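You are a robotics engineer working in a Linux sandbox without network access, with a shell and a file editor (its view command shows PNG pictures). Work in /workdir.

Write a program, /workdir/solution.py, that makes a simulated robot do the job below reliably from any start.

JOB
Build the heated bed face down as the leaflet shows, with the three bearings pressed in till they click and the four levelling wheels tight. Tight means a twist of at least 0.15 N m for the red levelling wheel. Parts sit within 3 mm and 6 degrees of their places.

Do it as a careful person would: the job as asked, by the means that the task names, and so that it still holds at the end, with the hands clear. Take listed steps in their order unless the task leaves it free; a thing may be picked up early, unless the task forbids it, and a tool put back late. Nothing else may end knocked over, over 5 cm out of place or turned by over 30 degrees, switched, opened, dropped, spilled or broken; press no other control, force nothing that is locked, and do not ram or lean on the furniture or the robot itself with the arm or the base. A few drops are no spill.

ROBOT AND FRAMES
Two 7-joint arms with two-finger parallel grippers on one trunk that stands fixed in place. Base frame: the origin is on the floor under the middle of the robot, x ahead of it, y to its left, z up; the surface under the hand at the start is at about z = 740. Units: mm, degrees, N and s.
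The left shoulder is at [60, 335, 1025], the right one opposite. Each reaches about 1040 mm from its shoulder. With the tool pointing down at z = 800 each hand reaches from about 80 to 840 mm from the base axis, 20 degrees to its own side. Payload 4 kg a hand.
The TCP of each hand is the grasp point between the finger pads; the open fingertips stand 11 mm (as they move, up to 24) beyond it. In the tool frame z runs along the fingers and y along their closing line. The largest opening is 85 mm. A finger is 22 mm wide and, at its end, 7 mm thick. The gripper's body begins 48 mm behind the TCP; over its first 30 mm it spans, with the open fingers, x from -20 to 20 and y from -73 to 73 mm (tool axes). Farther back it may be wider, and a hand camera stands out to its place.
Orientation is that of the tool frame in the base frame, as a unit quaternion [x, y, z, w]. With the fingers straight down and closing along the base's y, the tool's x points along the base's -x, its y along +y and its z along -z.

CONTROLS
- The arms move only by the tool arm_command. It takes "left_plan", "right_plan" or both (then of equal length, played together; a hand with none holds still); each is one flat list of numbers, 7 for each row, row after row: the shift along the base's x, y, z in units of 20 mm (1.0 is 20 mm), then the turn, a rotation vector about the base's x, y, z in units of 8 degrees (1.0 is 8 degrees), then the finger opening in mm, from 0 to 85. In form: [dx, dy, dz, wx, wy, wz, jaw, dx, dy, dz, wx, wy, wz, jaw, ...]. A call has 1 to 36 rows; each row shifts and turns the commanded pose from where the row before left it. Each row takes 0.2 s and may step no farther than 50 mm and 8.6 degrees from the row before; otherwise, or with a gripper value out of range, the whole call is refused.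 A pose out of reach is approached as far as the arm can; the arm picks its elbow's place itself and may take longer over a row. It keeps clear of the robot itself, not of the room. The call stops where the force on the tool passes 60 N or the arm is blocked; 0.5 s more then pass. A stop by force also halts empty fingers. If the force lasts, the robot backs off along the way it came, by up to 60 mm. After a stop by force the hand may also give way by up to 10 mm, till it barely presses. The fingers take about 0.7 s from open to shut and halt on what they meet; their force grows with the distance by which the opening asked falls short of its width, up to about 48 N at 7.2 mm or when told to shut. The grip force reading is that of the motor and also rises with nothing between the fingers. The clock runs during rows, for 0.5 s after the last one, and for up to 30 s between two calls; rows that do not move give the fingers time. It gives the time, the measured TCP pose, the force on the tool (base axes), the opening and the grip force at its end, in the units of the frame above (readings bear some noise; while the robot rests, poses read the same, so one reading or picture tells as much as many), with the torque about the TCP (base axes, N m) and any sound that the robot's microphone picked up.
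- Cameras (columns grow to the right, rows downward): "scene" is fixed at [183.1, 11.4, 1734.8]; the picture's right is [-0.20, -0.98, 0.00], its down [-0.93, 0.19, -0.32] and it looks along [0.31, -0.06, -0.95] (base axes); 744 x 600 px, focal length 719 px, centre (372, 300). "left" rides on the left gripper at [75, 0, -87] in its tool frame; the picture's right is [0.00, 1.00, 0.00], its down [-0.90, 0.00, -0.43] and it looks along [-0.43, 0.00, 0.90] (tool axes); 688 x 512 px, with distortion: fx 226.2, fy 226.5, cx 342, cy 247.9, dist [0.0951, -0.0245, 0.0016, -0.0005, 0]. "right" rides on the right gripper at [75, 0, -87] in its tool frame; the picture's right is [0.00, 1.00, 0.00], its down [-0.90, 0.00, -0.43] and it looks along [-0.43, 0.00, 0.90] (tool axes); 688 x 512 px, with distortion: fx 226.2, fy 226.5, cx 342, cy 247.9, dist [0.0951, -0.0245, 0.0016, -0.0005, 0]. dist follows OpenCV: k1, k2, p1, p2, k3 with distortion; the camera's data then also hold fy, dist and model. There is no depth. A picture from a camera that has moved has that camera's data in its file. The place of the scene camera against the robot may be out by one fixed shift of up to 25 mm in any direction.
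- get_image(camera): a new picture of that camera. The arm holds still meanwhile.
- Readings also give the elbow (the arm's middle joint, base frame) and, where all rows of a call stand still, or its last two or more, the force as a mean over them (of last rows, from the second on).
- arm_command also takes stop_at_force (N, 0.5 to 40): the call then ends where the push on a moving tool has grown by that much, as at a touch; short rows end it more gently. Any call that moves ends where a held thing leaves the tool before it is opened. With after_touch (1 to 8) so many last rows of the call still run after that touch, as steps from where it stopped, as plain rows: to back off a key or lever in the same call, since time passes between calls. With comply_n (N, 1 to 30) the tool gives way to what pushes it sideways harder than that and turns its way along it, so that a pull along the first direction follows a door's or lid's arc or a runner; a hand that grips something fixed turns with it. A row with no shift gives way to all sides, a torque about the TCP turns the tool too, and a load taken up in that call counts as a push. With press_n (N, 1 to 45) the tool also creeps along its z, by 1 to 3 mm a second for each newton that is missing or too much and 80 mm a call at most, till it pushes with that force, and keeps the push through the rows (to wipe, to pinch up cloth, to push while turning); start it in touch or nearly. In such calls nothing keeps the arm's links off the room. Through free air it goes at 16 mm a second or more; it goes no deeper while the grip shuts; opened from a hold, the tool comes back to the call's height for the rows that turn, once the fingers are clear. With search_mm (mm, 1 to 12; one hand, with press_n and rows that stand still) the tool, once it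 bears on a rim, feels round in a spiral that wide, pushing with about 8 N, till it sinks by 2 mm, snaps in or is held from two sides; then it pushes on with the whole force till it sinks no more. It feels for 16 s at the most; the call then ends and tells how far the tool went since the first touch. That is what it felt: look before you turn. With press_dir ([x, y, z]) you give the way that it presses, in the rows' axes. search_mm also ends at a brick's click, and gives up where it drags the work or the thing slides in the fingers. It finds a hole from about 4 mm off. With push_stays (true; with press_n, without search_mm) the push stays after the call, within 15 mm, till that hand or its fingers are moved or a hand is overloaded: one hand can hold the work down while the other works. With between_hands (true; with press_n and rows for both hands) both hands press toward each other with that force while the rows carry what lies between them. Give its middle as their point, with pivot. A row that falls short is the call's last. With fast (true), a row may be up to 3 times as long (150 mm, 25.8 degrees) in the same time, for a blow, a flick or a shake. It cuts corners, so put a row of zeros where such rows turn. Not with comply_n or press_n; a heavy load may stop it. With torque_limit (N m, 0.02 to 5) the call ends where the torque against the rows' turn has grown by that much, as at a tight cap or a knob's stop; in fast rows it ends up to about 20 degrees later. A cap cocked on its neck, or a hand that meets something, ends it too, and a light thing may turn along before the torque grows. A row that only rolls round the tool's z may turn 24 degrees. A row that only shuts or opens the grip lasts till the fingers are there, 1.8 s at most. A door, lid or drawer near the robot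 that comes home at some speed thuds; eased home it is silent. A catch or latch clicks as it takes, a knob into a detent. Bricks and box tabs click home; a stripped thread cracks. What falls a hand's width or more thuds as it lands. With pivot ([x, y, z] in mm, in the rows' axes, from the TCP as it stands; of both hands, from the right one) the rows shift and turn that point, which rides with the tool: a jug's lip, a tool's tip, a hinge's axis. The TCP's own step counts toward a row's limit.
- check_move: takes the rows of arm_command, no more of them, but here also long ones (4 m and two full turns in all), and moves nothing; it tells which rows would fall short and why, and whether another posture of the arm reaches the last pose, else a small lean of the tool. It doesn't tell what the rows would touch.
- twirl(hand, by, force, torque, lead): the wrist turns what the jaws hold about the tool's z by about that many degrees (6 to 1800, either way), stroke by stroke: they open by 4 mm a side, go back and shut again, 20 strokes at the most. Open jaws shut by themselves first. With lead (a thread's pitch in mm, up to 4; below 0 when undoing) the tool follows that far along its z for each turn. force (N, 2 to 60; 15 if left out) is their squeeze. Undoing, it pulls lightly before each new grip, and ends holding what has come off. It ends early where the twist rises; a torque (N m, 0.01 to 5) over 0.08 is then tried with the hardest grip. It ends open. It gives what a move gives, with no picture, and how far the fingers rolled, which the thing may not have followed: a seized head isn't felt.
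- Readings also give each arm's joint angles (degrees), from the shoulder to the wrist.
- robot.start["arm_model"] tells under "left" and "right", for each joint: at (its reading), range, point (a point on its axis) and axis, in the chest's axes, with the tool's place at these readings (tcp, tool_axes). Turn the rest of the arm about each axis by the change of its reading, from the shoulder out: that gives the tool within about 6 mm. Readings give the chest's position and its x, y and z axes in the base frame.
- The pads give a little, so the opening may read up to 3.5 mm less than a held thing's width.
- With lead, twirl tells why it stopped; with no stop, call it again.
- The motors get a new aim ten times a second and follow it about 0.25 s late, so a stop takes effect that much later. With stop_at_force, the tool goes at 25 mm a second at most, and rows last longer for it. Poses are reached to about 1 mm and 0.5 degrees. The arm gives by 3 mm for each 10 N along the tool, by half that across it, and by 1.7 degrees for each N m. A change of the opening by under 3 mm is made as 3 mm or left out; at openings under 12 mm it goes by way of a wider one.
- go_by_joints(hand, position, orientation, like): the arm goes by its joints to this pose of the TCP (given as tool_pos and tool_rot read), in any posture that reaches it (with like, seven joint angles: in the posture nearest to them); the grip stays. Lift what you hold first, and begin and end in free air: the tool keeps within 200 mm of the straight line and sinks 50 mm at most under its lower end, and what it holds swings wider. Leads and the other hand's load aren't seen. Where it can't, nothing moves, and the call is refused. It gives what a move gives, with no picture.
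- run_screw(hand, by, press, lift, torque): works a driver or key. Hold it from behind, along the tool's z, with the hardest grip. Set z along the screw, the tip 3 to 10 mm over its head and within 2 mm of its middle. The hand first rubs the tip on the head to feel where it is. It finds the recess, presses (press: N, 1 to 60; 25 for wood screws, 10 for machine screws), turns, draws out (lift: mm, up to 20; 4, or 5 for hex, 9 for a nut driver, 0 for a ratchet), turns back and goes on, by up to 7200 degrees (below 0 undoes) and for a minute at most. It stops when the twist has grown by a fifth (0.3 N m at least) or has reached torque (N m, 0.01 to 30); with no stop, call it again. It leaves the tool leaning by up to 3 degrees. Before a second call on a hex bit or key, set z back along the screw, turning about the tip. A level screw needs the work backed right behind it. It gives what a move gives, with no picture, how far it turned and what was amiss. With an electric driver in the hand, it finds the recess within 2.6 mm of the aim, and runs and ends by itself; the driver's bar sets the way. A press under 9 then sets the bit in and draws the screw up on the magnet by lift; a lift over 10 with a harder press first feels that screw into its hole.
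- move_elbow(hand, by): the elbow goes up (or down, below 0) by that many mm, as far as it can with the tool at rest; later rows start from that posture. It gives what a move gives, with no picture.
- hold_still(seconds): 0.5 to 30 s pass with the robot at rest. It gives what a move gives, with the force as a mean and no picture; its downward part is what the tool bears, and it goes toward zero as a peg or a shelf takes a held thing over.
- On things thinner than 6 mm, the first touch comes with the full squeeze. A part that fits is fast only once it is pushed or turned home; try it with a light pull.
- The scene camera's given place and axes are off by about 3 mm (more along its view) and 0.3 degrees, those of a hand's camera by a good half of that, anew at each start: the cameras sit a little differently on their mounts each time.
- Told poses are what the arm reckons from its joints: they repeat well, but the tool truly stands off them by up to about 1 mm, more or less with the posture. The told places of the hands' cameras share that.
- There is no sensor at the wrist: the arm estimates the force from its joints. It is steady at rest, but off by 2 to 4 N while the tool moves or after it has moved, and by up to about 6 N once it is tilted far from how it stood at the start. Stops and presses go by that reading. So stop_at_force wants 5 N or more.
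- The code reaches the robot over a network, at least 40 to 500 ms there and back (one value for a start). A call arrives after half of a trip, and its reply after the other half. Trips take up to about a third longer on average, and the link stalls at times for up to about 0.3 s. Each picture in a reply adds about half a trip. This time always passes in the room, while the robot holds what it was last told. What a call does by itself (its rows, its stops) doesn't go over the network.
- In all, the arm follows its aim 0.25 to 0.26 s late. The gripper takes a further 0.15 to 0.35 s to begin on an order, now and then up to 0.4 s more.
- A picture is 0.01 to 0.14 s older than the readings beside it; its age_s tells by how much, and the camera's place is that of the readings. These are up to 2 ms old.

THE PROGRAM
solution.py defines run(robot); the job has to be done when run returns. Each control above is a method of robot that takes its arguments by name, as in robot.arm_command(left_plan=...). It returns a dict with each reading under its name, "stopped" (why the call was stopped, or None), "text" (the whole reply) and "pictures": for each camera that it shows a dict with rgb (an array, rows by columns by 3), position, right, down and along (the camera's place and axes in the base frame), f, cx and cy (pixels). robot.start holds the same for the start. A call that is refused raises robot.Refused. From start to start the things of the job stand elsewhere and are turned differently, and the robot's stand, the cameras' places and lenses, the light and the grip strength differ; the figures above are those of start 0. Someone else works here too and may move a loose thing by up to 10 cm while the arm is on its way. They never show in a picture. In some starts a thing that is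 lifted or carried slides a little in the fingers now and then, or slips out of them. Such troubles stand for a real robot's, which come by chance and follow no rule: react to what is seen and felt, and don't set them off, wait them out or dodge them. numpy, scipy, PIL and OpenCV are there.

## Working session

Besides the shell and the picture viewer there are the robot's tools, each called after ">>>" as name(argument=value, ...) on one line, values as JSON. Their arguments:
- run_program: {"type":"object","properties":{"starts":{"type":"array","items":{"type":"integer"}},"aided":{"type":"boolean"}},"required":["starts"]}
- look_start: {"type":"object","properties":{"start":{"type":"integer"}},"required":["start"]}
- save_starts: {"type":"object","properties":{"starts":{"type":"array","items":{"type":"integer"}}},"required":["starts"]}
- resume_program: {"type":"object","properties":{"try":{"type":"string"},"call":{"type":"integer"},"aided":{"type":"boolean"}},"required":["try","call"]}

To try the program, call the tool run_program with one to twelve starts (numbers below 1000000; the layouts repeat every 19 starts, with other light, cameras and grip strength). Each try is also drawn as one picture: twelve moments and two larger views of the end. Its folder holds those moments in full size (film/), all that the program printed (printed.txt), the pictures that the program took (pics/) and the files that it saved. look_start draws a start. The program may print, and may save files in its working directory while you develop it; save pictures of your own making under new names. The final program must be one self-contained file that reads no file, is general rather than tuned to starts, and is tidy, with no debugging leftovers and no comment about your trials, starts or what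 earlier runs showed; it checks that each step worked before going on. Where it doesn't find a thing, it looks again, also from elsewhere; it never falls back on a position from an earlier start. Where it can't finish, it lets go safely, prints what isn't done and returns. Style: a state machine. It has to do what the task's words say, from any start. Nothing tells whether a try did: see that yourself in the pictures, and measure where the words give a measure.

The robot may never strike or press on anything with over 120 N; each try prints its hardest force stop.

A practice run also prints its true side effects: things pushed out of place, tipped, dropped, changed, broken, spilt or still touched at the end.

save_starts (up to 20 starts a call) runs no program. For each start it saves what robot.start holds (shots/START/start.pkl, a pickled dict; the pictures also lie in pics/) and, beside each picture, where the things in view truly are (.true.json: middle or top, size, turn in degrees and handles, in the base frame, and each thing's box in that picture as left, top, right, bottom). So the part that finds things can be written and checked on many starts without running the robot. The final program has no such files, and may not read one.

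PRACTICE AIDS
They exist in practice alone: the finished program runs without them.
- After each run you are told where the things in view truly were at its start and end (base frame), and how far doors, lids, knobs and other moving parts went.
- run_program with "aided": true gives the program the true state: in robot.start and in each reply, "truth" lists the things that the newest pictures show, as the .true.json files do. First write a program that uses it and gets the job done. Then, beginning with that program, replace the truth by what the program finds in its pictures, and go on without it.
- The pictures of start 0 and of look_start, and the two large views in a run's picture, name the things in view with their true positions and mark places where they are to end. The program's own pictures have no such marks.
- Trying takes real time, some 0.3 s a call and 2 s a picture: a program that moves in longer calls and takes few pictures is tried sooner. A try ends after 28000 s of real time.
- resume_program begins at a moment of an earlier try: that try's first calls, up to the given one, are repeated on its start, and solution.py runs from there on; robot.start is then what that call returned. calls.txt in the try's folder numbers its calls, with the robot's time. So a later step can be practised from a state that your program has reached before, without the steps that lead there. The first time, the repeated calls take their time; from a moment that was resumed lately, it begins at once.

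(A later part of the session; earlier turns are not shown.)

```bash
cd /workdir/runs; cat 016_start17/dbg.txt | cut -c1-260 | grep -v ' look ' | head -230
```

```text
== start call 0 t=0
== survey call 2 t=3.8
STOCK [] [('bearing tray', [494.0, 250.0]), ('bearing', [514.0, 204.0]), ('bearing', [494.0, 250.0]), ('bearing', [475.0, 296.0]), ('carriage', [674.0, 238.0]), ('cork pad', [645.0, -117.0]), ('cork pad', [735.0, -291.0]), ('cable bracket', [418.0, -131.0]), (
== make_room call 11 t=17.6
ROOM [575.6   23.23 740.  ] [540.  20. 740.] []
DRAG right [ 62. -62.   0.] [510.98 -36.03 772.82] -149.99999999999997 to [540.  20. 740.]
  plate [578.28  26.1  743.21] moved [2.67 2.88 3.21] yaw -92.67 -0.19 sup 0.79 313 [0.09 0.04 0.13 0.07]
  plate [540.38  17.68 740.72] moved [-0.38 -2.25  0.72] yaw -91.79 0.88 sup 0.14 58 [0.2  0.13 0.28 0.26]
  plate [545.5   14.88 743.31] moved [ 4.74 -5.05  3.31] yaw -98.25 -5.58 sup 1.00 396 [0.05 0.03 0.08 0.05]
== make_room call 20 t=42.3
ROOM [545.5   14.88 740.  ] [545.5   14.88 740.  ] ['cork pad']
PICK cork pad right [ 645.36 -116.73  740.  ] grasp -90 0 0 0
  found cork pad [ 644.9  -116.96  740.  ] shift [-0.45 -0.23  0.  ] yaw 63.7
  grip w 42.0 held [-0.74  1.   25.88] [-2.73 -1.23 25.88] turn [ 0.    0.   -0.06] sup 0.76
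PUT DOWN cork pad [ 669.95 -128.53  765.88] -26.487744216516262
  down [-0.09 -0.36 -0.02]
== make_room call 33 t=63.3
ROOM [545.5   14.88 740.  ] [545.5   14.88 740.  ] []
== calibrate_cameras call 33 t=63.3
  plate [544.15  11.95 743.84] moved [-1.35 -2.94  3.84] yaw -98.23 0.02 sup 1.00 438 [0.05 0.04 0.09 0.05]
  plate [543.21  13.72 742.9 ] moved [-0.94  1.78  2.9 ] yaw -98.23 0.00 sup 0.99 476 [0.05 0.03 0.1  0.05]
  plate [544.54  15.15 743.09] moved [1.33 1.42 3.09] yaw -98.24 -0.01 sup 1.00 449 [0.05 0.04 0.13 0.06]
  plate [546.7   14.14 743.43] moved [ 2.16 -1.01  3.43] yaw -98.24 0.00 sup 0.99 430 [0.05 0.04 0.09 0.05]
  plate [546.62  12.04 743.42] moved [-0.08 -2.1   3.42] yaw -98.26 -0.01 sup 1.00 486 [0.06 0.04 0.11 0.05]
MOUNT right [-0.66  0.76  3.39 -0.2  -0.17  0.  ] [545.04  13.31 740.  ] -98.22797658052731 0.9965065502183406
  plate [542.6   12.51 739.63] moved [-2.44 -0.8  -0.37] yaw -98.06 0.17 sup 1.00 428 [0.05 0.04 0.09 0.05]
  plate [544.19  11.95 739.55] moved [ 1.59 -0.56 -0.45] yaw -98.07 -0.02 sup 0.99 483 [0.05 0.04 0.1  0.05]
  plate [545.54  13.09 739.93] moved [ 1.36  1.15 -0.07] yaw -98.03 0.04 sup 1.00 448 [0.05 0.04 0.13 0.06]
  plate [544.98  14.95 739.66] moved [-0.57  1.85 -0.34] yaw -98.04 -0.01 sup 1.00 442 [0.05 0.04 0.09 0.05]
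  plate [543.02  14.3  739.74] moved [-1.96 -0.65 -0.26] yaw -98.09 -0.05 sup 1.00 486 [0.06 0.04 0.11 0.05]
MOUNT left [-0.69  1.18 -0.27  0.05 -0.16  0.15] [543.97  13.41 740.  ] -98.21825607764018 0.9982585981715281
== lay_pads call 55 t=104.4
PICK cork pad right [ 669.91 -130.35  740.  ] grasp -90 0 0 0
  found cork pad [ 671.6  -129.62  740.  ] shift [ 1.69  0.73 -0.  ] yaw 63.5
  grip w 42.0 held [-0.78 -0.95 25.98] [-0.96 -0.08 25.98] turn [ 0.   -0.    0.08] sup 0.95
FIT cork pad [-30.   0.   3.] right
  load xy (array([-0.13,  0.08,  0.  ]), array([0.  , 0.  , 0.09]), 0.9) (array([-0.24,  0.04,  0.29]), array([0.31, 0.06, 0.11]), 0.9)
  plate [544.89  13.22 740.34] moved [ 0.92 -0.19  0.34] yaw -98.20 0.01 sup 0.98 232 [0.05 0.07 0.11 0.06]
  probe [0. 0.] miss [-0.73  0.5 ] [-0.23  0.4 ] left 0.16 of 2.6 F [ 0.8  0.2 -0.3]
  plate [545.08  13.28 740.34] moved [0.19 0.06 0.34] yaw -98.24 -0.04 sup 0.99 379 [0.04 0.04 0.1  0.04]
  check [ 0.31 -0.62 -0.  ] yaw 0.0 sup 0.76 merit 0.76 (0.9855474233627319, 1.0)
== lay_pads call 76 t=139.7
PICK cork pad right [ 734.85 -290.83  740.  ] grasp 90 0 0 0
  found cork pad [ 733.53 -287.4   740.  ] shift [-1.31  3.44  0.  ] yaw 101.5
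  grip w 42.0 held [ 0.26 -1.3  25.93] [ 0.08 -0.17 25.93] turn [ 0.   -0.    0.38] sup 0.88
FIT cork pad [30.  0.  3.] right
  load xy (array([ 0.03,  0.11, -0.  ]), array([-0.  , -0.  , -0.07]), 0.96) (array([-0.07,  0.11,  0.21]), array([-0.04, -0.32, -0.08]), 0.98)
  plate [545.42  13.48 740.15] moved [0.34 0.2  0.15] yaw -98.29 -0.05 sup 0.98 168 [0.05 0.07 0.16 0.06]
  probe [0. 0.] miss [-0.14 -0.15] [ 0.16 -0.15] left 0.28 of 2.6 F [-0.6  0.9  1.4]
  plate [545.04  13.18 739.54] moved [-0.38 -0.3  -0.46] yaw -98.30 -0.01 sup 0.99 268 [0.05 0.05 0.16 0.05]
  check [ 0.09  0.2  -0.  ] yaw 0.0 sup 0.79 merit 0.79 (0.9965704679489136, 1.0)
== lay_pads call 93 t=165.4
== hang_bracket call 93 t=165.4
PICK cable bracket left [ 418.25 -131.19  740.  ] grasp 90 0 0 0
  found cable bracket [ 419.22 -128.91  740.  ] shift [ 0.97  2.28 -0.  ] yaw -178.1
  grip w 19.9 held [26.18 -0.16 28.62] [26.27 -0.1  28.62] turn [-0.   -0.    0.36] sup 0.85
FIT cable bracket [-62.  62.   0.] left
  load xy (array([ 0.05, -0.03, -0.  ]), array([-0.  , -0.  , -0.09]), 0.85) (array([ 0.35, -0.02, -0.67]), array([-0.04, -0.27, -0.14]), 0.83)
  plate [544.15  13.55 739.87] moved [-0.89  0.37 -0.13] yaw -98.20 0.09 sup 0.99 177 [0.11 0.06 0.16 0.08]
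  probe [0. 0.] miss [0.06 0.28] [0.06 0.68] left 0.54 of 35.0 F [ 0.1 -1.4  2.9]
  plate [544.09  13.68 739.78] moved [-0.06  0.13 -0.22] yaw -98.14 0.06 sup 0.99 122 [0.07 0.09 0.2  0.1 ]
  check [-0.66  0.04 -0.  ] yaw 0.0 sup 0.89 merit 0.00 (0.9615886807441711, 1.0)
== hang_bracket call 113 t=208.1
== stack_spacers call 113 t=208.1
PICK long spacer left [428.16  23.84 740.  ] grasp 60 0 0 0
  found long spacer [429.45  25.4  740.  ] shift [ 1.3   1.56 -0.  ] yaw 0.0
  grip w 13.7 held [-0.15 -0.8  29.13] [-0.36  0.09 29.13] turn [-0. -0.  0.] sup 0.53
FIT long spacer [-62. -62.   3.] left
  load xy (array([ 0.07, -0.24,  0.  ]), array([-0.,  0.,  0.]), 0.9) (array([-0.76, -0.24,  1.24]), array([-0.  ,  0.42,  0.  ]), 0.89)
  plate [544.15  13.65 739.66] moved [ 0.05 -0.03 -0.34] yaw -98.15 -0.01 sup 1.00 188 [0.07 0.05 0.17 0.07]
  probe [0. 0.] miss [-0.13  0.06] [-0.13  0.36] left 0.24 of 35.0 F [-2.6 -0.1  3.5]
  plate [543.94  13.43 739.89] moved [-0.21 -0.22 -0.11] yaw -98.24 -0.08 sup 1.00 155 [0.07 0.05 0.3  0.08]
  check [-0.77 -0.04  0.  ] yaw 0.0 sup 0.69 merit 0.69 (0.7374817132949829, 1.0)
== stack_spacers call 130 t=233.2
PICK long spacer left [422.74 246.81 740.  ] grasp 135 0 0 0
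  found long spacer [424.69 248.38 740.  ] shift [ 1.95  1.58 -0.  ] yaw 0.0
  grip w 14.1 held [-0.22  0.74 29.93] [-0.41 -0.04 29.93] turn [ 0. -0. -0.] sup 0.83
FIT long spacer [ 62. -62.   3.] left
  load xy (array([0.02, 0.04, 0.  ]), array([-0.  ,  0.  , -0.01]), 0.81) (array([-0.71,  0.02,  1.16]), array([ 0.01,  0.49, -0.  ]), 0.78)
  plate [544.27  13.57 739.53] moved [ 0.33  0.14 -0.47] yaw -98.21 0.03 sup 1.00 195 [0.07 0.05 0.17 0.06]
  probe [0. 0.] miss [0.64 0.75] [-0.16  0.55] left 0.36 of 35.0 F [-2.   0.4  2.7]
  plate [544.22  13.58 739.51] moved [-0.05  0.01 -0.49] yaw -98.26 -0.05 sup 1.00 163 [0.07 0.05 0.26 0.07]
  check [-0.32 -0.32  0.  ] yaw 0.0 sup 0.57 merit 0.57 (0.7464098930358887, 1.0)
== stack_spacers call 150 t=260.5
PICK long spacer left [395.35 -11.84 740.  ] grasp 195 0 0 0
  found long spacer [395.56 -11.7  740.  ] shift [ 0.21  0.14 -0.  ] yaw -0.0
  grip w 13.1 held [ 0.01  0.26 29.67] [ 0.01 -0.2  29.67] turn [-0. -0.  0.] sup 0.71
FIT long spacer [62. 62.  3.] left
  load xy (array([0.12, 0.45, 0.  ]), array([-0.  , -0.  ,  0.01]), 0.87) (array([-0.86,  0.4 ,  1.09]), array([ 0.02, -1.17, -0.01]), 0.85)
  plate [544.3   13.73 739.77] moved [ 0.09  0.15 -0.23] yaw -98.22 0.04 sup 0.99 200 [0.06 0.05 0.14 0.07]
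  probe [0. 0.] miss [0.2  0.22] [0.6  0.22] left -0.15 of 35.0 F [-2.2 -0.5  0.9]
  plate [544.23  13.99 739.71] moved [-0.07  0.26 -0.29] yaw -98.18 0.04 sup 1.00 153 [0.07 0.05 0.18 0.08]
  check [-0.29  0.51  0.  ] yaw -0.0 sup 0.75 merit 0.75 (0.7584668397903442, 1.0)
== stack_spacers call 168 t=284.6
PICK short spacer left [375.9  189.77 740.  ] grasp 180 0 0 0
  found short spacer [376.12 190.01 740.  ] shift [ 0.23  0.24 -0.  ] yaw 0.0
  grip w 13.1 held [ 0.62  0.02 27.3 ] [ 0.43 -0.08 27.3 ] turn [ 0.  0. -0.] sup 0.79
FIT short spacer [-62.  62.   7.] left
  load xy (array([-0.24,  0.03,  0.  ]), array([-0., -0.,  0.]), 0.6) (array([-0.72,  0.02,  0.81]), array([-0.  ,  0.1 ,  0.01]), 0.6)
  plate [544.07  13.87 740.07] moved [-0.16 -0.12  0.07] yaw -98.14 0.03 sup 1.00 202 [0.09 0.05 0.14 0.07]
  probe [0. 0.] miss [-0.65  0.67] [-0.65  0.17] left -0.53 of 31.0 F [-1.1 -0.6  2.3]
  plate [543.78  13.94 740.14] moved [-0.3   0.06  0.14] yaw -98.12 0.03 sup 1.00 155 [0.07 0.07 0.17 0.09]
  check [ 0.07 -0.23 -0.  ] yaw -0.0 sup 0.66 merit 0.40 (0.5026143789291382, 1.0)
== stack_spacers call 188 t=315.1
== lower_carriage call 188 t=315.1
PICK carriage left [674.03 238.36 740.  ] grasp 90 0 0 0
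  found carriage [676.26 239.57 740.  ] shift [2.23 1.21 0.  ] yaw -70.0
  grip w 27.9 held [-0.46 -0.37 29.58] [-0.18 -0.03 29.58] turn [-0.    0.    0.07] sup 0.70
FIT carriage [ 0.  0. 21.] left
  load xy (array([ 0.02,  0.01, -0.  ]), array([-0.  ,  0.  ,  0.06]), 0.61) (array([ 0.05, -0.03,  1.02]), array([-0.05,  1.16,  0.06]), 0.65)
  plate [544.1   13.77 740.11] moved [ 0.32 -0.16  0.11] yaw -98.14 -0.02 sup 1.00 129 [0.07 0.09 0.3  0.08]
  probe [0. 0.] miss [-0.36 -0.03] [ 0.54 -0.23] left 0.07 of 17.0 F [-1.  -0.7 -0.7]
  plate [543.85  13.73 740.06] moved [-0.25 -0.04  0.06] yaw -98.07 0.07 sup 1.00 172 [0.08 0.08 0.29 0.08]
  check [0.14 0.41 0.  ] yaw 0.1 sup 0.79 merit 0.67 (0.9623907804489136, 0.745441916999479)
== lower_carriage call 208 t=339.4
== press_bearings call 208 t=339.4
PICK bearing left [514.3 203.8 744.5] grasp -90 0 0 0
  found bearing [515.93 204.94 744.5 ] shift [1.62 1.14 0.  ] yaw 113.3
  bearing held [-1.67 -0.18 29.23] 0.4
FIT bearing [  0. -26.  27.] left
  plate [543.98  13.91 739.89] moved [ 0.13  0.18 -0.11] yaw -98.11 -0.04 sup 1.00 146 [0.05 0.07 0.26 0.07]
  probe [0. 0.] miss [0.29 0.05] [ 0.69 -0.05] left -0.08 of 7.0 F [-1.   1.4  1.6]
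  #222 t=360.3 arm_command {'press_n': 28} l [521.7, 16.7, 794.4] F [-7.0, 5.7, 25.0] T [0.05, 0.09, -0.03] w 23.9 | heard: snap
  press 28 [ 1.33 -0.76 -1.78] [-7.   5.7 25. ]
  plate [544.8   13.46 739.9 ] moved [ 0.82 -0.45 -0.1 ] yaw -98.15 -0.04 sup 1.00 128 [0.15 0.06 0.48 0.09]
  clicked True
== press_bearings call 227 t=365.2
PICK bearing left [496.18 250.88 744.5 ] grasp 90 0 0 0
  found bearing [496.   251.14 744.5 ] shift [-0.19  0.26  0.  ] yaw 113.3
  bearing held [ 1.29 -0.15 29.9 ] 0.24
FIT bearing [23. 26. 27.] left
  plate [544.6   13.16 739.81] moved [-0.2  -0.3  -0.19] yaw -98.10 0.05 sup 1.00 155 [0.05 0.08 0.26 0.07]
  probe [0. 0.] miss [-0.52 -0.13] [-0.02 -0.13] left 2.60 of 7.0 F [-0.2 -0.4  5.1]
  #244 t=391.7 arm_command {'press_n': 28} l [570.1, -13.8, 794.4] F [-6.5, 6.4, 26.5] T [0.27, 0.21, -0.13] w 23.9 | heard: snap
  press 28 [ 1.58 -0.27 -2.3 ] [-6.5  6.4 26.5]
  plate [544.82  13.33 739.9 ] moved [ 0.22  0.17 -0.1 ] yaw -98.10 0.00 sup 1.00 128 [0.14 0.07 0.29 0.1 ]
  clicked True
== press_bearings call 249 t=396.5
PICK bearing left [476.26 297.08 744.5 ] grasp -90 0 0 0
  found bearing [476.37 297.16 744.5 ] shift [ 0.11  0.08 -0.  ] yaw 113.3
  bearing held [-1.04 -0.19 29.1 ] 0.2857142857142857
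FIT bearing [-23.  26.  27.] left
  plate [544.67  13.35 740.13] moved [-0.15  0.02  0.13] yaw -98.11 -0.01 sup 1.00 146 [0.05 0.08 0.27 0.07]
  probe [0. 0.] miss [0.11 0.2 ] [-0.09 -0.5 ] left -0.14 of 7.0 F [-0.2  0.1  1.6]
  #264 t=415.7 arm_command {'press_n': 28} l [573.4, 31.8, 794.3] F [-8.1, 4.5, 27.1] T [0.17, -0.06, -0.07] w 23.9 | heard: snap
  press 28 [ 0.69 -0.79 -1.94] [-8.1  4.5 27.1]
  plate [545.15  13.09 739.95] moved [ 0.48 -0.27 -0.05] yaw -98.25 -0.14 sup 1.00 133 [0.13 0.06 0.24 0.09]
  clicked True
== press_bearings call 269 t=420.1
== start_wheels call 269 t=420.1
PICK levelling wheel left [ 530.9  -175.37  740.  ] grasp 345 0 0 0
  found levelling wheel [ 531.23 -175.27  740.  ] shift [ 0.33  0.1  -0.  ] yaw -0.0
  grip w 42.0 held [ 0.25 -0.64 25.79] [ 0.27 -0.01 25.79] turn [-0.  0.  0.] sup 0.80
FIT levelling wheel [-62. -62.  27.] left
  load xy (array([ 0.3 , -0.09,  0.  ]), array([-0.  ,  0.  , -0.03]), 0.82) (array([-1.7 , -0.15,  2.73]), array([-0.07,  1.89,  0.1 ]), 0.83)
  plate [545.44  12.73 739.99] moved [ 0.29 -0.36 -0.01] yaw -98.24 0.02 sup 1.00 112 [0.1  0.12 0.41 0.09]
  probe [0. 0.] miss [-0.46  0.12] [-0.16  0.72] left 0.64 of 11.0 F [-2.5 -0.5  1.8]
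  plate [545.11  12.98 740.02] moved [-0.32  0.26  0.02] yaw -98.22 0.01 sup 1.00 118 [0.1  0.13 0.96 0.1 ]
  check [ 0.1   0.26 -0.  ] yaw -0.0 sup 1.00 merit 1.00 (0.9648963809013367, 1.0)
== start_wheels call 289 t=447.0
PICK levelling wheel right [ 632.7  -204.28  740.  ] grasp 330 0 0 0
  found levelling wheel [ 633.42 -203.57  740.  ] shift [ 0.72  0.7  -0.  ] yaw -0.0
  grip w 42.0 held [-0.01 -0.2  25.47] [-0.97 -0.19 25.47] turn [0. 0. 0.] sup 0.83
FIT levelling wheel [62. 62. 27.] right
  load xy (array([0.26, 0.16, 0.  ]), array([ 0.  , -0.  , -0.13]), 0.9) (array([-1.79,  0.02,  2.66]), array([ 0.29,  0.31, -0.71]), 0.89)
  plate [545.95  12.73 740.1 ] moved [ 0.84 -0.26  0.1 ] yaw -98.17 0.06 sup 1.00 112 [0.1  0.11 0.39 0.08]
  probe [0. 0.] miss [ 0.71 -0.6 ] [ 0.91 -0.2 ] left 0.20 of 11.0 F [-2.1 -0.6  2.2]
  plate [546.96  12.33 740.01] moved [ 1.01 -0.4   0.01] yaw -98.21 -0.05 sup 1.00 118 [0.11 0.15 0.96 0.09]
  check [-0.29 -0.07 -0.  ] yaw 0.0 sup 0.97 merit 0.97 (0.9773308634757996, 1.0)
== start_wheels call 310 t=478.3
PICK levelling wheel right [ 523.79 -276.87  740.  ] grasp 270 0 0 0
  found levelling wheel [ 524.06 -277.28  740.  ] shift [ 0.26 -0.42 -0.  ] yaw -0.0
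  grip w 41.6 held [-0.7   0.52 25.5 ] [-0.96  0.01 25.5 ] turn [ 0. -0.  0.] sup 0.76
FIT levelling wheel [ 62. -62.  27.] right
  load xy (array([ 0.11, -0.2 ,  0.  ]), array([0.  , 0.  , 0.02]), 0.82) (array([-1.79, -0.31,  2.48]), array([-0.06,  1.01,  0.01]), 0.82)
  plate [547.04  11.81 740.04] moved [ 0.08 -0.52  0.04] yaw -98.22 -0.01 sup 1.00 108 [0.11 0.1  0.4  0.09]
  probe [0. 0.] miss [-0.33  0.09] [-0.13 -0.91] left 0.49 of 11.0 F [-0.9 -0.2  0.2]
  plate [546.33  11.8  740.01] moved [-0.7  -0.01  0.01] yaw -98.23 -0.01 sup 1.00 118 [0.14 0.11 0.96 0.09]
  check [-0.12  0.27 -0.  ] yaw -0.0 sup 0.97 merit 0.97 (0.9717980027198792, 1.0)
== start_wheels call 330 t=503.2
PICK levelling wheel right [734.98 -19.02 740.  ] grasp 0 -10 0 0
  found levelling wheel [735.2  -18.97 740.  ] shift [ 0.22  0.06 -0.  ] yaw -0.0
PUT DOWN levelling wheel [675.65 -40.17 765.53] -8.634956697051166e-05
  down [ 0.2   0.53 -0.  ]
== start_wheels call 342 t=523.7
PICK levelling wheel right [680.35 -39.41 740.  ] grasp 0 0 0 0
  found levelling wheel [680.89 -40.21 740.  ] shift [ 0.54 -0.8  -0.  ] yaw 0.0
  grip w 42.0 held [-0.1  -0.61 25.71] [-0.22 -0.06 25.71] turn [0. 0. 0.] sup 0.75
FIT levelling wheel [-62.  62.  27.] right
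  load xy (array([0.02, 0.09, 0.  ]), array([ 0.  , -0.  ,  0.15]), 0.86) (array([-2.21,  0.01,  2.88]), array([ 0.22,  0.09, -0.41]), 0.88)
  plate [546.4   11.9  740.41] moved [0.07 0.1  0.41] yaw -98.15 0.08 sup 1.00 119 [0.11 0.06 0.15 0.1 ]
  probe [0. 0.] miss [ 0.9 -0.5] [1.1 0.3] left 0.02 of 11.0 F [-0.7  1.6  1.2]
  plate [546.62  11.77 740.22] moved [ 0.21 -0.13  0.22] yaw -98.41 -0.25 sup 1.00 119 [0.1  0.06 0.18 0.1 ]
  check [-0.35  0.21 -0.  ] yaw 0.0 sup 0.90 merit 0.90 (0.9381723403930664, 1.0)
== start_wheels call 362 t=543.6
== tighten_wheels call 362 t=543.6
```

View /workdir/runs/016_start5/film.png

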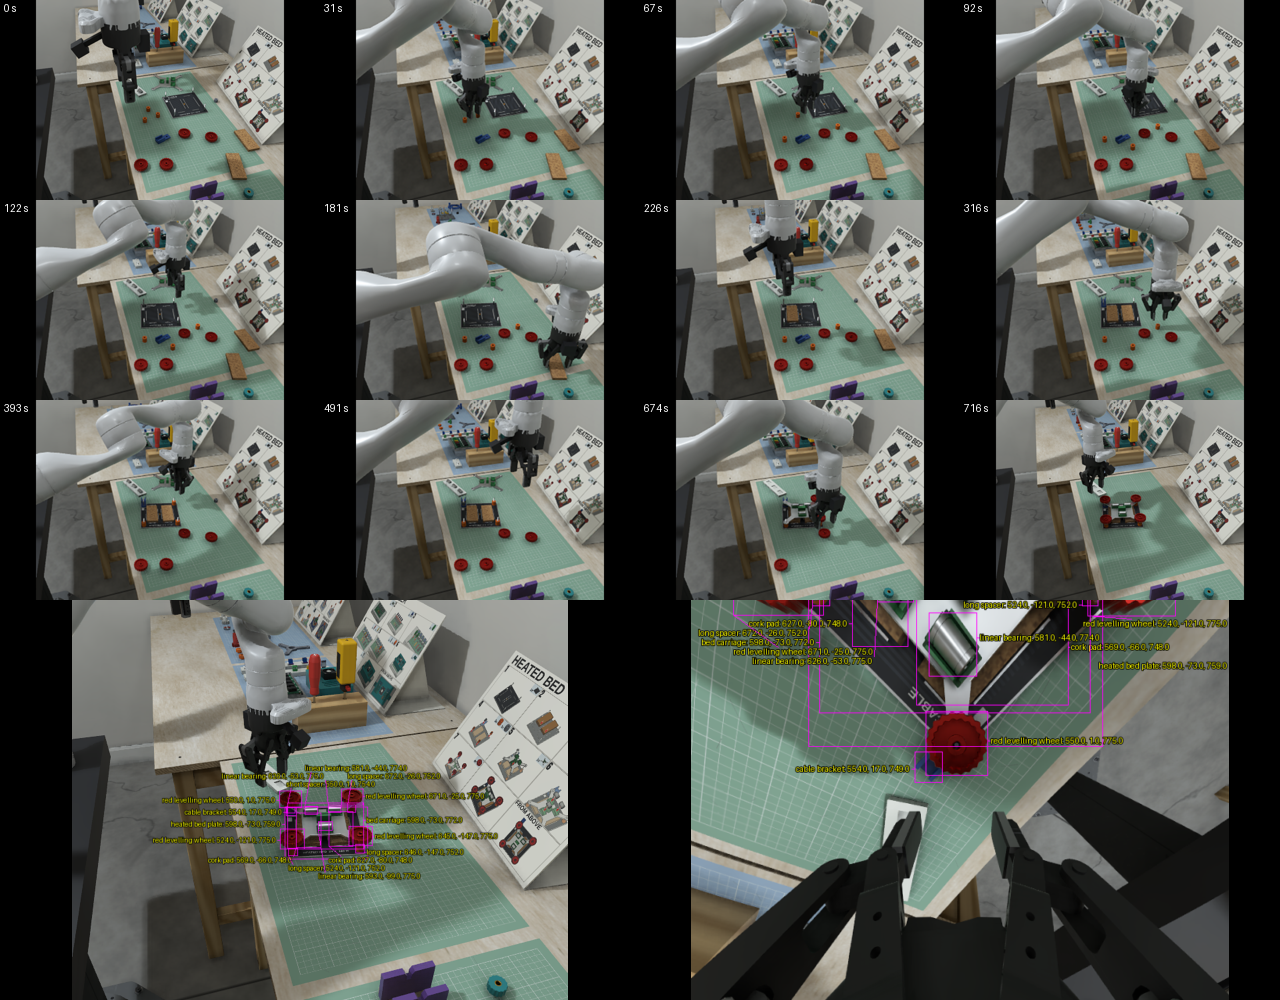

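```bash
cd /workdir/runs; grep -v ' look ' 016_start5/dbg.txt | cut -c1-220 | grep -n -B8 -A14 'SETBACK' | head -90; for s in 0 5 9; do echo S$s; grep -E 'FIT|probe|press |MOVED|stray|SETB|MOUNT' 016_start$s/dbg.txt | cut -c1-130 | awk '{printf "%s%s", ($1=="FIT"?"\n":" "), $0}' | sed 's/  */ /g' | cut -c1-330; done
```

```text
57-  plate [591.92 -67.02 739.93] moved [ 0.17  0.62 -0.07] yaw -12.06 0.27 sup 0.98 238 [0.06 0.05 0.11 0.06]
58-  probe [0. 0.] miss [ 0.33 -0.1 ] [0.23 0.2 ] left -0.17 of 2.6 F [-0.3 -0.5 -0.1]
59-  plate [591.92 -66.96 740.06] moved [-0.    0.06  0.06] yaw -12.07 -0.01 sup 0.99 374 [0.05 0.04 0.11 0.04]
60-  check [ 0.35  0.43 -0.  ] yaw 0.1 sup 0.84 merit 0.84 (0.9882937073707581, 1.0)
61-== lay_pads call 109 t=195.8
62-PICK cork pad right [ 838.58 -288.09  740.  ] grasp -90 30 0 -28
63-  found cork pad [ 837.83 -284.6   740.  ] shift [-0.75  3.5   0.  ] yaw -1.3
64-  #114 t=206.2 arm_command {} r [834.0, -298.0, 775.2] F [1.7, 0.3, 0.8] T [0.07, 0.33, 0.12] w 34.1 | stopped in row 1 (right hand): the held thing left the tool; the commanded pose is now the measured one
65:SETBACK the fingers did not close on the cork pad
66-== recover call 115 t=207.8
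67-  plate [590.64 -68.29 741.  ] moved [-1.28 -1.33  1.  ] yaw -12.37 -0.30 sup 0.99 348 [0.27 0.42 0.48 0.13]
68-STOCK [] [('bearing tray', [534.0, 148.0]), ('bearing', [550.0, 101.0]), ('bearing', [534.0, 148.0]), ('bearing', [518.0, 196.0]), ('carriage', [695.0, 157.0]), ('cork pad', [832.0, -282.0]), ('cable bracket', [580.0, -1
69-== lay_pads call 126 t=228.4
70-PICK cork pad right [ 832.03 -282.2   740.  ] grasp -90 30 0 -15
71-  found cork pad [ 833.06 -282.72  740.  ] shift [ 1.03 -0.52  0.  ] yaw -11.6
72-PUT DOWN cork pad [ 646.27 -309.69  767.3 ] -116.68415261267063
73-  down [ 1.07 -0.12  0.  ]
74-== lay_pads call 138 t=259.0
75-PICK cork pad right [ 651.06 -300.12  740.  ] grasp -90 0 0 0
76-  found cork pad [ 651.97 -298.41  740.  ] shift [ 0.9   1.72 -0.  ] yaw -20.3
77-  grip w 42.0 held [ 0.17 -0.26 25.48] [ 0.29 -0.06 25.48] turn [-0.   0.   0.1] sup 0.89
78-FIT cork pad [30.  0.  3.] right
79-  load xy (array([-0.45,  0.13, -0.  ]), array([-0.  , -0.  , -0.03]), 0.96) (array([-0.25,  0.14, -0.37]), array([ 0.05, -0.34, -0.03]), 0.95)
--
143-  plate [591.45 -67.14 739.99] moved [ 0.1  -0.17 -0.01] yaw -12.47 0.04 sup 1.00 150 [0.07 0.07 0.17 0.1 ]
144-  check [-0.13 -0.21  0.  ] yaw 0.0 sup 0.73 merit 0.34 (0.43566715717315674, 1.0)
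145-== stack_spacers call 272 t=449.4
146-== lower_carriage call 272 t=449.4
147-PICK carriage left [695.23 156.65 740.  ] grasp -90 0 0 0
148-  found carriage [694.91 156.82 740.  ] shift [-0.32  0.17  0.  ] yaw -109.1
149-  grip w 28.1 held [-0.98  0.21 28.66] [-1.39  0.02 28.66] turn [-0.    0.    0.02] sup 0.63
150-  #281 t=472.9 arm_command {} l [696.2, 157.1, 822.2] F [0.0, -0.5, 1.0] T [-0.03, 0.12, -0.1] w 19.7 | stopped in row 3 (left hand): the held thing left the tool; the commanded pose is now the measured one
151:SETBACK the carriage slipped out of the fingers
152-== recover call 281 t=472.9
153-  plate [590.8  -68.94 739.82] moved [-0.64 -1.8  -0.18] yaw -12.83 -0.36 sup 1.00 155 [0.47 0.79 0.91 0.22]
154-  plate [590.8  -68.93 739.81] moved [-0.64 -1.79 -0.19] yaw -12.82 -0.36 sup 1.00 154 [0.47 0.79 0.91 0.22]
155-  plate [590.8  -68.93 739.82] moved [-0.64 -1.79 -0.18] yaw -12.83 -0.36 sup 1.00 155 [0.47 0.79 0.91 0.22]
156-  plate [590.8  -68.93 739.81] moved [-0.64 -1.79 -0.19] yaw -12.82 -0.36 sup 1.00 154 [0.47 0.79 0.91 0.22]
157-  plate [590.8  -68.93 739.82] moved [-0.64 -1.79 -0.18] yaw -12.83 -0.36 sup 1.00 155 [0.47 0.79 0.91 0.22]
158-  plate [590.9  -67.81 739.63] moved [-0.55 -0.67 -0.37] yaw -12.73 -0.26 sup 1.00 188 [0.12 0.46 0.55 0.14]
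159-STOCK [] [('bearing tray', [534.0, 149.0]), ('bearing', [550.0, 101.0]), ('bearing', [534.0, 149.0]), ('bearing', [518.0, 196.0]), ('carriage', [695.0, 157.0]), ('levelling wheel', [643.0, -201.0]), ('levelling wheel', [
160-== lower_carriage call 290 t=490.6
161-PICK carriage left [695.38 156.89 740.  ] grasp -90 0 0 0
162-  found carriage [695.6  159.49 740.  ] shift [0.22 2.6  0.  ] yaw -109.3
163-  grip w 28.1 held [-0.91  0.34 29.3 ] [-0.99  0.08 29.3 ] turn [-0.    0.    0.27] sup 0.65
164-FIT carriage [ 0.  0. 21.] left
165-  load xy (array([ 0.04, -0.22, -0.  ]), array([0.  , 0.  , 0.04]), 0.68) (array([-0.04, -0.21,  1.41]), array([0.24, 1.49, 0.13]), 0.73)
S0
 stray long spacer [ 613.92 -112.93 740. ] -> [ 609.36 -106.5 740. ] 0.9803921568627451 stray long spacer [ 665.51 -145.1 740. ] -> [ 660.96 -138.57 740. ] 0.8818181818181818 stray short spacer [453.34 -13.82 740. ] -> [449.9 -8.55 740. ] 0.5084745762711864 MOUNT right [ 0.35 2.34 -0.38 -0.09 -0.04 -0.26] [552.2 9.85 740. ] -118
FIT cork pad [-30. 0. 3.] right probe [0. 0.] miss [-0.13 -0.31] [-0.13 -0.21] left 0.17 of 2.6 F [0.3 0. 1.7]
FIT cork pad [30. 0. 3.] right probe [0. 0.] miss [0.31 0.13] [-0.39 0.53] left 0.11 of 2.6 F [-0.6 1. 0.7]
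FIT cable bracket [-62. 62. 0.] right probe [0. 0.] miss [0.11 0.25] [0.11 0.15] left 0.40 of 35.0 F [0. 0.6 0.6]
FIT long spacer [-62. -62. 3.] right probe [0. 0.] miss [0.5 0.05] [0.1 0.35] left 34.65 of 35.0 F [1. 0.1 0.1] probe [0. 0.] miss [ 0.37 -0.97] [ 0.87 -0.97] left 34.94 of 35.0 F [ 0.4 -1.1 1.9] probe [0.8 0. ] miss [-0.87 0.95] [-0.57 1.45] left 0.11 of 35.0 F [0. 0. 0.]
FIT long spacer [62. 62. 3.] right probe [0. 0.] miss [ 0.33 -0.87] [-0.67 -0.17] left 0.40 of 35.0 F [-0.4 -0.3 1.7]
FIT long spacer [ 62. -62. 3.] right probe [0. 0.] miss [0.16 0.09] [-0.04 -0.11] left -0.03 of 35.0 F [-0.4 1. 0.6]
FIT short spacer [-62. 62. 7.] right probe [0. 0.] miss [-0.27 -0.07] [0.53 0.13] left 0.32 of 31.0 F [0.3 0.2 0.5]
FIT carriage [ 0. 0. 21.] left probe [0. 0.] miss [-0.39 0.33] [-0.29 0.83] left 0.39 of 17.0 F [-0.1 1.2 1.1]
FIT bearing [ 0. -26. 27.] left probe [0. 0.] miss [ 0.24 -0.2 ] [0.04 0.1 ] left 0.34 of 7.0 F [-0.9 0.7 1.3] press 28 [ 0.89 -0.96 -1.26] [-7.6 4.7 27.8]
FIT bearing [23. 26. 27.] left probe [0. 0.] miss [-0.1 -0.3] [ 0.3 -0.4] left 2.81 of 7.0 F [1.6 1.1 5.6] press 28 [ 1.02 -1.34 -1.09] [-5.4 6.2 26.8]
FIT bearing [-23. 26. 27.] left probe [0. 0.] miss [-0.41 0.21] [-0.11 1.11] left 0.88 of 7.0 F [ 0.1 0.1 -0.2] press 28 [ 1.49 0.1 -1.72] [-7.7 6.4 27.2] press 37 [ 1.99 -0.3 -1.82] [-9.7 8. 37. ]
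FIT levelling wheel [-62. -62. 27.] left probe [0. 0.] miss [-0.38 -0.23] [ 0.52 -0.33] left 0.63 of 11.0 F [-0.8 1.1 0.9]
FIT levelling wheel [62. 62. 27.] left probe [0. 0.] miss [-0.52 -0.27] [-1.02 -0.47] left 0.62 of 11.0 F [0.5 1.8 1.7]
FIT levelling wheel [ 62. -62. 27.] right probe [0. 0.] miss [-0. 0.27] [-0.1 -0.03] left 0.03 of 11.0 F [0.4 0.5 0.5]
FIT levelling wheel [-62. 62. 27.] right probe [0. 0.] miss [0.45 0.31] [-0.05 0.91] left -0.12 of 11.0 F [0.3 0.4 0.2]
S5
 MOUNT right [-1.47 1.18 1.62 0.02 -0.04 -0.27] [592.04 -66.96 740. ] -12.0544778038541 0.9965019676432006 MOUNT left [ 1.11 -2.87 1.52 0.01 -0.42 0.15] [591.76 -67.64 740. ] -12.33361063243932 0.9974533106960951
FIT cork pad [-30. 0. 3.] right probe [0. 0.] miss [ 0.33 -0.1 ] [0.23 0.2 ] left -0.17 of 2.6 F [-0.3 -0.5 -0.1] SETBACK the fingers did not close on the cork pad
FIT cork pad [30. 0. 3.] right probe [0. 0.] miss [-0.04 -0.6 ] [-0.24 -0.6 ] left -0.27 of 2.6 F [ 0.9 -0.2 -0.3]
FIT cable bracket [-62. 62. 0.] right probe [0. 0.] miss [-0.15 0.24] [ 0.15 -0.26] left 0.10 of 35.0 F [ 0.7 -0.7 -1.5]
FIT long spacer [ 62. -62. 3.] right probe [0. 0.] miss [ 0.06 -0.08] [0.16 0.42] left 0.19 of 35.0 F [-0.3 0.3 0.4]
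FIT long spacer [-62. -62. 3.] right probe [0. 0.] miss [-0.37 0.73] [-0.57 0.63] left 0.15 of 35.0 F [ 0.8 0.1 -0.8]
FIT long spacer [62. 62. 3.] right probe [0. 0.] miss [ 0.33 -0.88] [ 0.13 -0.28] left -0.17 of 35.0 F [ 0.8 -0.1 0.4]
FIT short spacer [-62. 62. 7.] right probe [0. 0.] miss [0.16 0.79] [0.06 0.49] left 30.52 of 31.0 F [ 1. -0.1 0.2] probe [0. 0.] miss [-0.3 -0.63] [-0.3 -0.83] left 0.15 of 31.0 F [ 0. -0.8 0.8] SETBACK the carriage slipped out of the fingers
FIT carriage [ 0. 0. 21.] left probe [0. 0.] miss [0.64 0.31] [0.84 0.21] left -0.02 of 17.0 F [-1. -0.5 2.8]
FIT bearing [ 0. -26. 27.] left probe [0. 0.] miss [0.13 0. ] [-0.07 0.1 ] left -0.04 of 7.0 F [ 0.3 -0.5 1.7] press 28 [ 1.76 -1.37 -1.04] [-5.2 5.7 26.7]
FIT bearing [-23. 26. 27.] left probe [0. 0.] miss [0.21 0.01] [0.01 0.61] left -0.23 of 7.0 F [-1. 0. 1.7] press 28 [ 1.45 -1.42 -0.83] [-6.1 5.2 27.6] press 37 [ 2.15 -2.22 -1.43] [-9.7 8.2 38. ] press 45 [ 2.65 -2.62 -1.53] [-10. 8.9 44.2]
FIT bearing [23. 26. 27.] left probe [0. 0.] miss [-0.1 -0.1] [-0.3 0.3] left -0.34 of 7.0 F [ 0.4 -0.7 2.4] press 28 [ 2.14 -1.57 -0.74] [-8.4 4.9 27.1] press 37 [ 2.54 -1.77 -1.94] [-10.1 6.6 37.1]
FIT levelling wheel [ 62. -62. 27.] right probe [0. 0.] miss [ 0.08 -0.07] [-0.12 -0.47] left 0.16 of 11.0 F [-0.4 -1.6 1.1]
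FIT levelling wheel [62. 62. 27.] right probe [0. 0.] miss [ 0.2 -0.13] [-0.3 0.37] left 0.40 of 11.0 F [ 0.3 -1.3 -1. ]
FIT levelling wheel [-62. -62. 27.] right probe [0. 0.] miss [ 0.16 -0.02] [ 0.56 -0.42] left 0.64 of 11.0 F [-0.2 -0.7 0.6]
FIT levelling wheel [-62. 62. 27.] right probe [0. 0.] miss [ 0.39 -0.39] [ 0.09 -0.09] left -0.06 of 11.0 F [-0.3 0.2 -1.2]
S9
 MOUNT right [-0.49 0.29 1.13 0.02 -0.2 -0.03] [603.93 45.52 740. ] -95.53946617729545 0.9961554891072192 MOUNT left [ 0.96 2.47 -3.27 0.14 -0.12 0.1 ] [605.95 46.51 740. ] -95.49477978590623 0.9978279756733276
FIT cork pad [30. 0. 3.] right probe [0. 0.] miss [0. 0.17] [0. 0.37] left 0.14 of 2.6 F [-1.5 -1.6 -0.5]
FIT cork pad [-30. 0. 3.] right probe [0. 0.] miss [0.12 0.26] [0.42 0.26] left 0.05 of 2.6 F [-0.1 -0.2 0. ]
FIT cable bracket [-62. 62. 0.] left probe [0. 0.] miss [0.46 0.12] [0.26 0.12] left 0.19 of 35.0 F [ 2. -1.5 2.9]
FIT long spacer [-62. -62. 3.] left probe [0. 0.] miss [-0.15 0.03] [-0.85 -0.47] left 0.04 of 35.0 F [ 0.2 -0.1 3.9]
FIT long spacer [ 62. -62. 3.] left probe [0. 0.] miss [0.24 0.49] [0.64 0.49] left -0.11 of 35.0 F [ 1.1 -0.4 2.4] stray long spacer [ 420.61 -208.03 740. ] -> [ 448.69 -284.29 740. ] 0.9753086419753086 MOVED long spacer
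FIT long spacer [62. 62. 3.] right probe [0. 0.] miss [-0.31 -0.45] [-0.51 -0.25] left 0.41 of 35.0 F [-0.2 -1.4 1.6]
FIT short spacer [-62. 62. 7.] left probe [0. 0.] miss [-0.35 -0.74] [-0.35 -0.74] left 0.44 of 31.0 F [0.2 0.4 3.7]
FIT carriage [ 0. 0. 21.] left probe [0. 0.] miss [-0.47 -0.6 ] [-0.57 -0.1 ] left -0.68 of 17.0 F [ 0. -0.4 2.1]
FIT bearing [ 0. -26. 27.] left probe [0. 0.] miss [ 0.15 -0.17] [-0.05 -0.07] left -0.07 of 7.0 F [0.6 0.2 3.8] press 28 [ 1.72 -0.73 -2.17] [-6.6 4.9 26.7] press 37 [ 2.22 -1.13 -2.67] [-8.6 6.1 36.5] press 45 [ 3.42 -1.83 -2.67] [-10.7 6.7 46.5]
FIT bearing [-23. 26. 27.] left probe [0. 0.] miss [ 0.3 -0.01] [ 0. -0.11] left 1.00 of 7.0 F [2.9 0.2 3.7] press 28 [ 0.79 -0.36 -2.5 ] [-5. 3.9 26.1]
FIT bearing [23. 26. 27.] left probe [0. 0.] miss [1.01 0.41] [0.51 0.21] left 0.07 of 7.0 F [ 0.6 -0.8 2.7] press 28 [ 1.78 -0.76 -2.03] [-4.8 3.2 25.7] press 37 [ 2.28 -1.16 -2.63] [-8.4 5.2 37.7] press 45 [ 2.78 -1.36 -2.83] [-11.5 7.2 46. ]
FIT levelling wheel [-62. 62. 27.] left probe [0. 0.] miss [0.09 0.66] [0.19 0.26] left -0.14 of 11.0 F [0.3 1.4 2.6]
FIT levelling wheel [ 62. -62. 27.] left probe [0. 0.] miss [0.13 0.21] [0.43 0.31] left 0.21 of 11.0 F [-0.4 -1.1 3.1]
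FIT levelling wheel [-62. -62. 27.] right probe [0. 0.] miss [ 1.05 -0.33] [0.65 0.17] left 0.37 of 11.0 F [-1.4 -0.5 0.5]
FIT levelling wheel [62. 62. 27.] right probe [0. 0.] miss [ 0.06 -0.31] [ 0.36 -0.31] left 0.79 of 11.0 F [0.7 0.7 2.3]
```

```bash
cd /workdir/runs; for s in 0 5 9; do echo S$s; grep -E 'press_n|clicked' 016_start$s/dbg.txt | cut -c1-200; done; grep '^==' 016_start{17,0,5,9}/dbg.txt | grep -E 'tighten|press_bear|start_wheels' ; ls /workdir/dev/old; tail -5 016_start17/calls.txt | cut -c1-200
```

```text
S0
  #280 t=421.8 arm_command {'press_n': 28} l [530.3, 19.9, 794.4] F [-7.6, 4.7, 27.8] T [0.19, 0.05, 0.07] w 24.1 | heard: snap
  clicked True
  #299 t=448.0 arm_command {'press_n': 28} l [566.2, -26.6, 794.4] F [-5.4, 6.2, 26.8] T [0.35, 0.15, -0.03] w 24.1 | heard: snap
  clicked True
  #321 t=476.1 arm_command {'press_n': 28} l [590.7, 14.0, 794.4] F [-7.7, 6.4, 27.2] T [-0.12, 0.25, 0.18] w 24.1 | 
  #322 t=477.8 arm_command {'press_n': 37} l [591.2, 13.6, 794.3] F [-9.7, 8.0, 37.0] T [-0.05, 0.37, 0.17] w 24.1 | heard: snap
  clicked True
S5
  #327 t=551.1 arm_command {'press_n': 28} l [587.6, -94.2, 794.2] F [-5.2, 5.7, 26.7] T [0.29, 0.07, -0.18] w 24.0 | heard: snap
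  clicked True
  #347 t=576.9 arm_command {'press_n': 28} l [578.2, -38.4, 794.6] F [-6.1, 5.2, 27.6] T [-0.06, 0.31, -0.02] w 24.0 | 
  #348 t=578.7 arm_command {'press_n': 37} l [578.9, -39.2, 794.0] F [-9.7, 8.2, 38.0] T [-0.07, 0.45, -0.03] w 24.0 | 
  #349 t=580.6 arm_command {'press_n': 45} l [579.4, -39.6, 793.9] F [-10.0, 8.9, 44.2] T [-0.02, 0.52, -0.05] w 24.0 | 
  clicked False
  #369 t=607.5 arm_command {'press_n': 28} l [625.9, -49.7, 795.2] F [-8.4, 4.9, 27.1] T [0.05, 0.13, -0.07] w 24.0 | 
  #370 t=609.3 arm_command {'press_n': 37} l [626.3, -49.9, 794.0] F [-10.1, 6.6, 37.1] T [0.14, 0.29, -0.05] w 24.0 | heard: snap
  clicked True
S9
  #265 t=436.9 arm_command {'press_n': 28} l [582.4, 47.9, 793.8] F [-6.6, 4.9, 26.7] T [0.19, 0.19, 0.17] w 24.1 | 
  #266 t=438.6 arm_command {'press_n': 37} l [582.9, 47.5, 793.3] F [-8.6, 6.1, 36.5] T [0.2, 0.36, 0.19] w 24.1 | 
  #267 t=440.5 arm_command {'press_n': 45} l [584.1, 46.8, 793.3] F [-10.7, 6.7, 46.5] T [0.44, 0.42, 0.12] w 24.1 | 
  clicked False
  #287 t=467.4 arm_command {'press_n': 28} l [636.4, 64.7, 794.2] F [-5.0, 3.9, 26.1] T [0.15, 0.28, 0.22] w 24.1 | heard: snap
  clicked True
  #309 t=500.3 arm_command {'press_n': 28} l [633.4, 19.0, 794.5] F [-4.8, 3.2, 25.7] T [0.14, 0.13, 0.03] w 24.1 | 
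  #310 t=502.1 arm_command {'press_n': 37} l [633.9, 18.6, 793.9] F [-8.4, 5.2, 37.7] T [0.25, 0.22, 0.06] w 24.1 | 
  #311 t=503.9 arm_command {'press_n': 45} l [634.4, 18.4, 793.7] F [-11.5, 7.2, 46.0] T [0.28, 0.36, 0.04] w 24.1 | 
  clicked False
016_start17/dbg.txt:== press_bearings call 208 t=339.4
016_start17/dbg.txt:== press_bearings call 227 t=365.2
016_start17/dbg.txt:== press_bearings call 249 t=396.5
016_start17/dbg.txt:== press_bearings call 269 t=420.1
016_start17/dbg.txt:== start_wheels call 269 t=420.1
016_start17/dbg.txt:== start_wheels call 289 t=447.0
016_start17/dbg.txt:== start_wheels call 310 t=478.3
016_start17/dbg.txt:== start_wheels call 330 t=503.2
016_start17/dbg.txt:== start_wheels call 342 t=523.7
016_start17/dbg.txt:== start_wheels call 362 t=543.6
016_start17/dbg.txt:== tighten_wheels call 362 t=543.6
016_start0/dbg.txt:== press_bearings call 266 t=405.5
016_start0/dbg.txt:== press_bearings call 285 t=426.5
016_start0/dbg.txt:== press_bearings call 304 t=452.5
016_start0/dbg.txt:== press_bearings call 327 t=482.4
016_start0/dbg.txt:== start_wheels call 327 t=482.4
016_start0/dbg.txt:== start_wheels call 347 t=505.8
016_start0/dbg.txt:== start_wheels call 367 t=531.0
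016_start0/dbg.txt:== start_wheels call 387 t=565.6
016_start0/dbg.txt:== start_wheels call 407 t=592.9
016_start0/dbg.txt:== tighten_wheels call 407 t=592.9
016_start5/dbg.txt:== press_bearings call 311 t=528.5
016_start5/dbg.txt:== press_bearings call 332 t=555.5
016_start5/dbg.txt:== press_bearings call 354 t=585.3
016_start5/dbg.txt:== press_bearings call 375 t=614.4
016_start5/dbg.txt:== start_wheels call 375 t=614.4
016_start5/dbg.txt:== start_wheels call 394 t=643.7
016_start5/dbg.txt:== start_wheels call 412 t=667.4
016_start5/dbg.txt:== start_wheels call 431 t=692.7
016_start5/dbg.txt:== start_wheels call 451 t=716.1
016_start5/dbg.txt:== tighten_wheels call 451 t=716.1
016_start9/dbg.txt:== press_bearings call 251 t=416.3
016_start9/dbg.txt:== press_bearings call 272 t=445.1
016_start9/dbg.txt:== press_bearings call 292 t=472.0
016_start9/dbg.txt:== press_bearings call 316 t=508.8
016_start9/dbg.txt:== start_wheels call 316 t=508.8
016_start9/dbg.txt:== start_wheels call 336 t=537.1
016_start9/dbg.txt:== start_wheels call 353 t=560.0
016_start9/dbg.txt:== start_wheels call 374 t=597.2
016_start9/dbg.txt:== start_wheels call 393 t=620.9
016_start9/dbg.txt:== tighten_wheels call 393 t=620.9
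ba_fing.py
ba_plate.py
col.py
e1.py
e2.py
e3.py
e4.py
e5.py
e6.py
e7.py
geo.py
mini.py
t1.py
x_exp.py
358 540.6 s arm_command
359 541.8 s arm_command
360 542.8 s arm_command
361 543.6 s arm_command
362 543.8 s get_image
```

```bash
cd /workdir/dev/old; cat e7.py | head -60; ls ../../runs; grep -h -E 'twirl|torque_limit' ../../runs/01[0-3]*/dbg.txt | cut -c1-330 | head -30
```

```text
def run(robot):
    s=X(robot); L,R=s.L,s.R
    L.mount=np.zeros(6); R.mount=np.zeros(6)
    for a in (R,L): a.move(Stance([500,210*a.side,985],0)); a.look()
    for a in (R,L): a.move(Stance([670,210*a.side,985],0)); a.look()
    dbg('end',s.robot.n)
002_start3
003_start3
004_start3
005_start17
005_start6
007_start17
008_start17
009_start17
010_start17
011_start17
012_start17
013_start17
014_start19
014_start20
014_start21
014_start22
014_start23
014_start24
014_start25
014_start26
014_start27
014_start28
015_start29
015_start30
015_start31
015_start32
015_start33
015_start34
015_start35
015_start36
015_start37
016_start0
016_start17
016_start5
016_start9
  #16 t=329.5 twirl {'hand': 'right', 'by': 360, 'force': 15, 'torque': 0.2, 'lead': 0.8} r [517.6, -36.1, 793.6] F [0.4, 1.1, 0.0] T [-0.11, 0.09, 0.23] w 60.8 | fingers rolled: 360.0 / strokes: 3
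twirl [ 0.05 -0.01  3.09] -317.54646347665846 [52.2, 50.7, 34.9, 85.4, -32.8, 54.4, -145.3] ['stopped', 'text', 'time', 'chest position', 'chest axes', 'fingers rolled', 'strokes', 'truth', 'pictures']
  #18 t=391.6 twirl {'hand': 'right', 'by': 1800, 'force': 15, 'torque': 0.2, 'lead': 0.8} r [516.1, -36.4, 793.0] F [1.3, 0.2, 1.1] T [-0.18, 0.2, 0.24] w 60.8 | fingers rolled: 750.0 / strokes: 5
twirl [-1.4  -0.31  2.45] -347.7120084716587 [55.7, 52.9, 42.7, 85.6, -40.5, 58.0, -169.8] ['stopped', 'text', 'time', 'chest position', 'chest axes', 'fingers rolled', 'strokes', 'truth', 'pictures']
  #20 t=445.4 twirl {'hand': 'right', 'by': 1800, 'force': 15, 'torque': 0.2, 'lead': 0.8} r [515.6, -35.9, 793.5] F [-0.5, 1.1, 1.1] T [-0.25, 0.03, 0.12] w 60.8 | fingers rolled: 384.0 / strokes: 5 / stopped: the twist at the wrist rose to the torque asked for
twirl [-1.89  0.19  2.98] -190.44072327722444 [34.8, 46.9, 3.6, 84.7, -3.7, 48.5, -40.2] ['stopped', 'text', 'time', 'chest position', 'chest axes', 'fingers rolled', 'strokes', 'truth', 'pictures']
  #2 t=310.8 arm_command {'press_n': 20, 'torque_limit': 0.2} r [517.2, -36.3, 793.2] F [-6.6, -2.9, 19.9] T [-0.23, 0.13, 0.19] w 40.9 | 
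  #8 t=320.6 arm_command {'press_n': 20, 'torque_limit': 0.2} r [517.6, -36.5, 774.6] F [-0.5, 0.2, -1.1] T [-0.13, 0.02, 0.08] w 33.6 | stopped in row 1 (right hand): the torque grew by the amount asked; the commanded pose is now the measured one
  #2 t=311.6 arm_command {'press_n': 20, 'torque_limit': 0.2} r [517.4, -36.2, 793.2] F [-6.5, -3.2, 18.6] T [-0.18, 0.2, 0.21] w 40.9 | 
  #10 t=332.7 arm_command {'press_n': 20, 'torque_limit': 0.2} r [518.1, -37.7, 786.9] F [-0.4, 0.3, 0.2] T [-0.16, 0.09, 0.27] w 41.6 | stopped in row 17 (right hand): the torque grew by the amount asked; the commanded pose is now the measured one
  #7 t=403.3 arm_command {'torque_limit': 0.04} r [517.1, -36.0, 790.6] F [-1.4, 1.1, 1.6] T [0.03, -0.27, 0.25] w 40.9 | 
  #16 t=411.9 arm_command {'torque_limit': 0.1, 'press_n': 6} r [515.2, -36.0, 790.1] F [0.7, -0.7, 2.9] T [-0.16, 0.21, 0.31] w 41.6 | stopped in row 2 (right hand): the torque grew by the amount asked; the commanded pose is now the measured one
  #25 t=420.2 arm_command {'torque_limit': 0.15, 'press_n': 12} r [515.6, -36.8, 790.7] F [-1.2, 0.1, 1.9] T [-0.21, -0.12, 0.3] w 41.6 | stopped in row 2 (right hand): the torque grew by the amount asked; the commanded pose is now the measured one
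  #34 t=430.1 arm_command {'torque_limit': 0.25, 'press_n': 12} r [517.2, -35.9, 790.2] F [-0.3, -1.9, 10.4] T [-0.11, -0.06, 0.43] w 41.6 | 
  #43 t=439.2 arm_command {'torque_limit': 0.25, 'press_n': 20} r [515.7, -36.2, 789.6] F [-0.6, 1.6, 0.6] T [-0.4, 0.31, 0.1] w 42.0 | stopped in row 2 (right hand): the torque grew by the amount asked; the commanded pose is now the measured one
  #52 t=449.6 arm_command {'torque_limit': 0.35, 'press_n': 20} r [516.4, -32.8, 786.7] F [-4.6, 0.0, 19.9] T [-0.1, -0.32, 0.31] w 40.9 | 
  #61 t=461.4 arm_command {'torque_limit': 0.5, 'press_n': 30} r [516.0, -34.5, 786.4] F [-7.3, -3.7, 30.5] T [-0.14, -0.23, 0.58] w 40.9 | 
```

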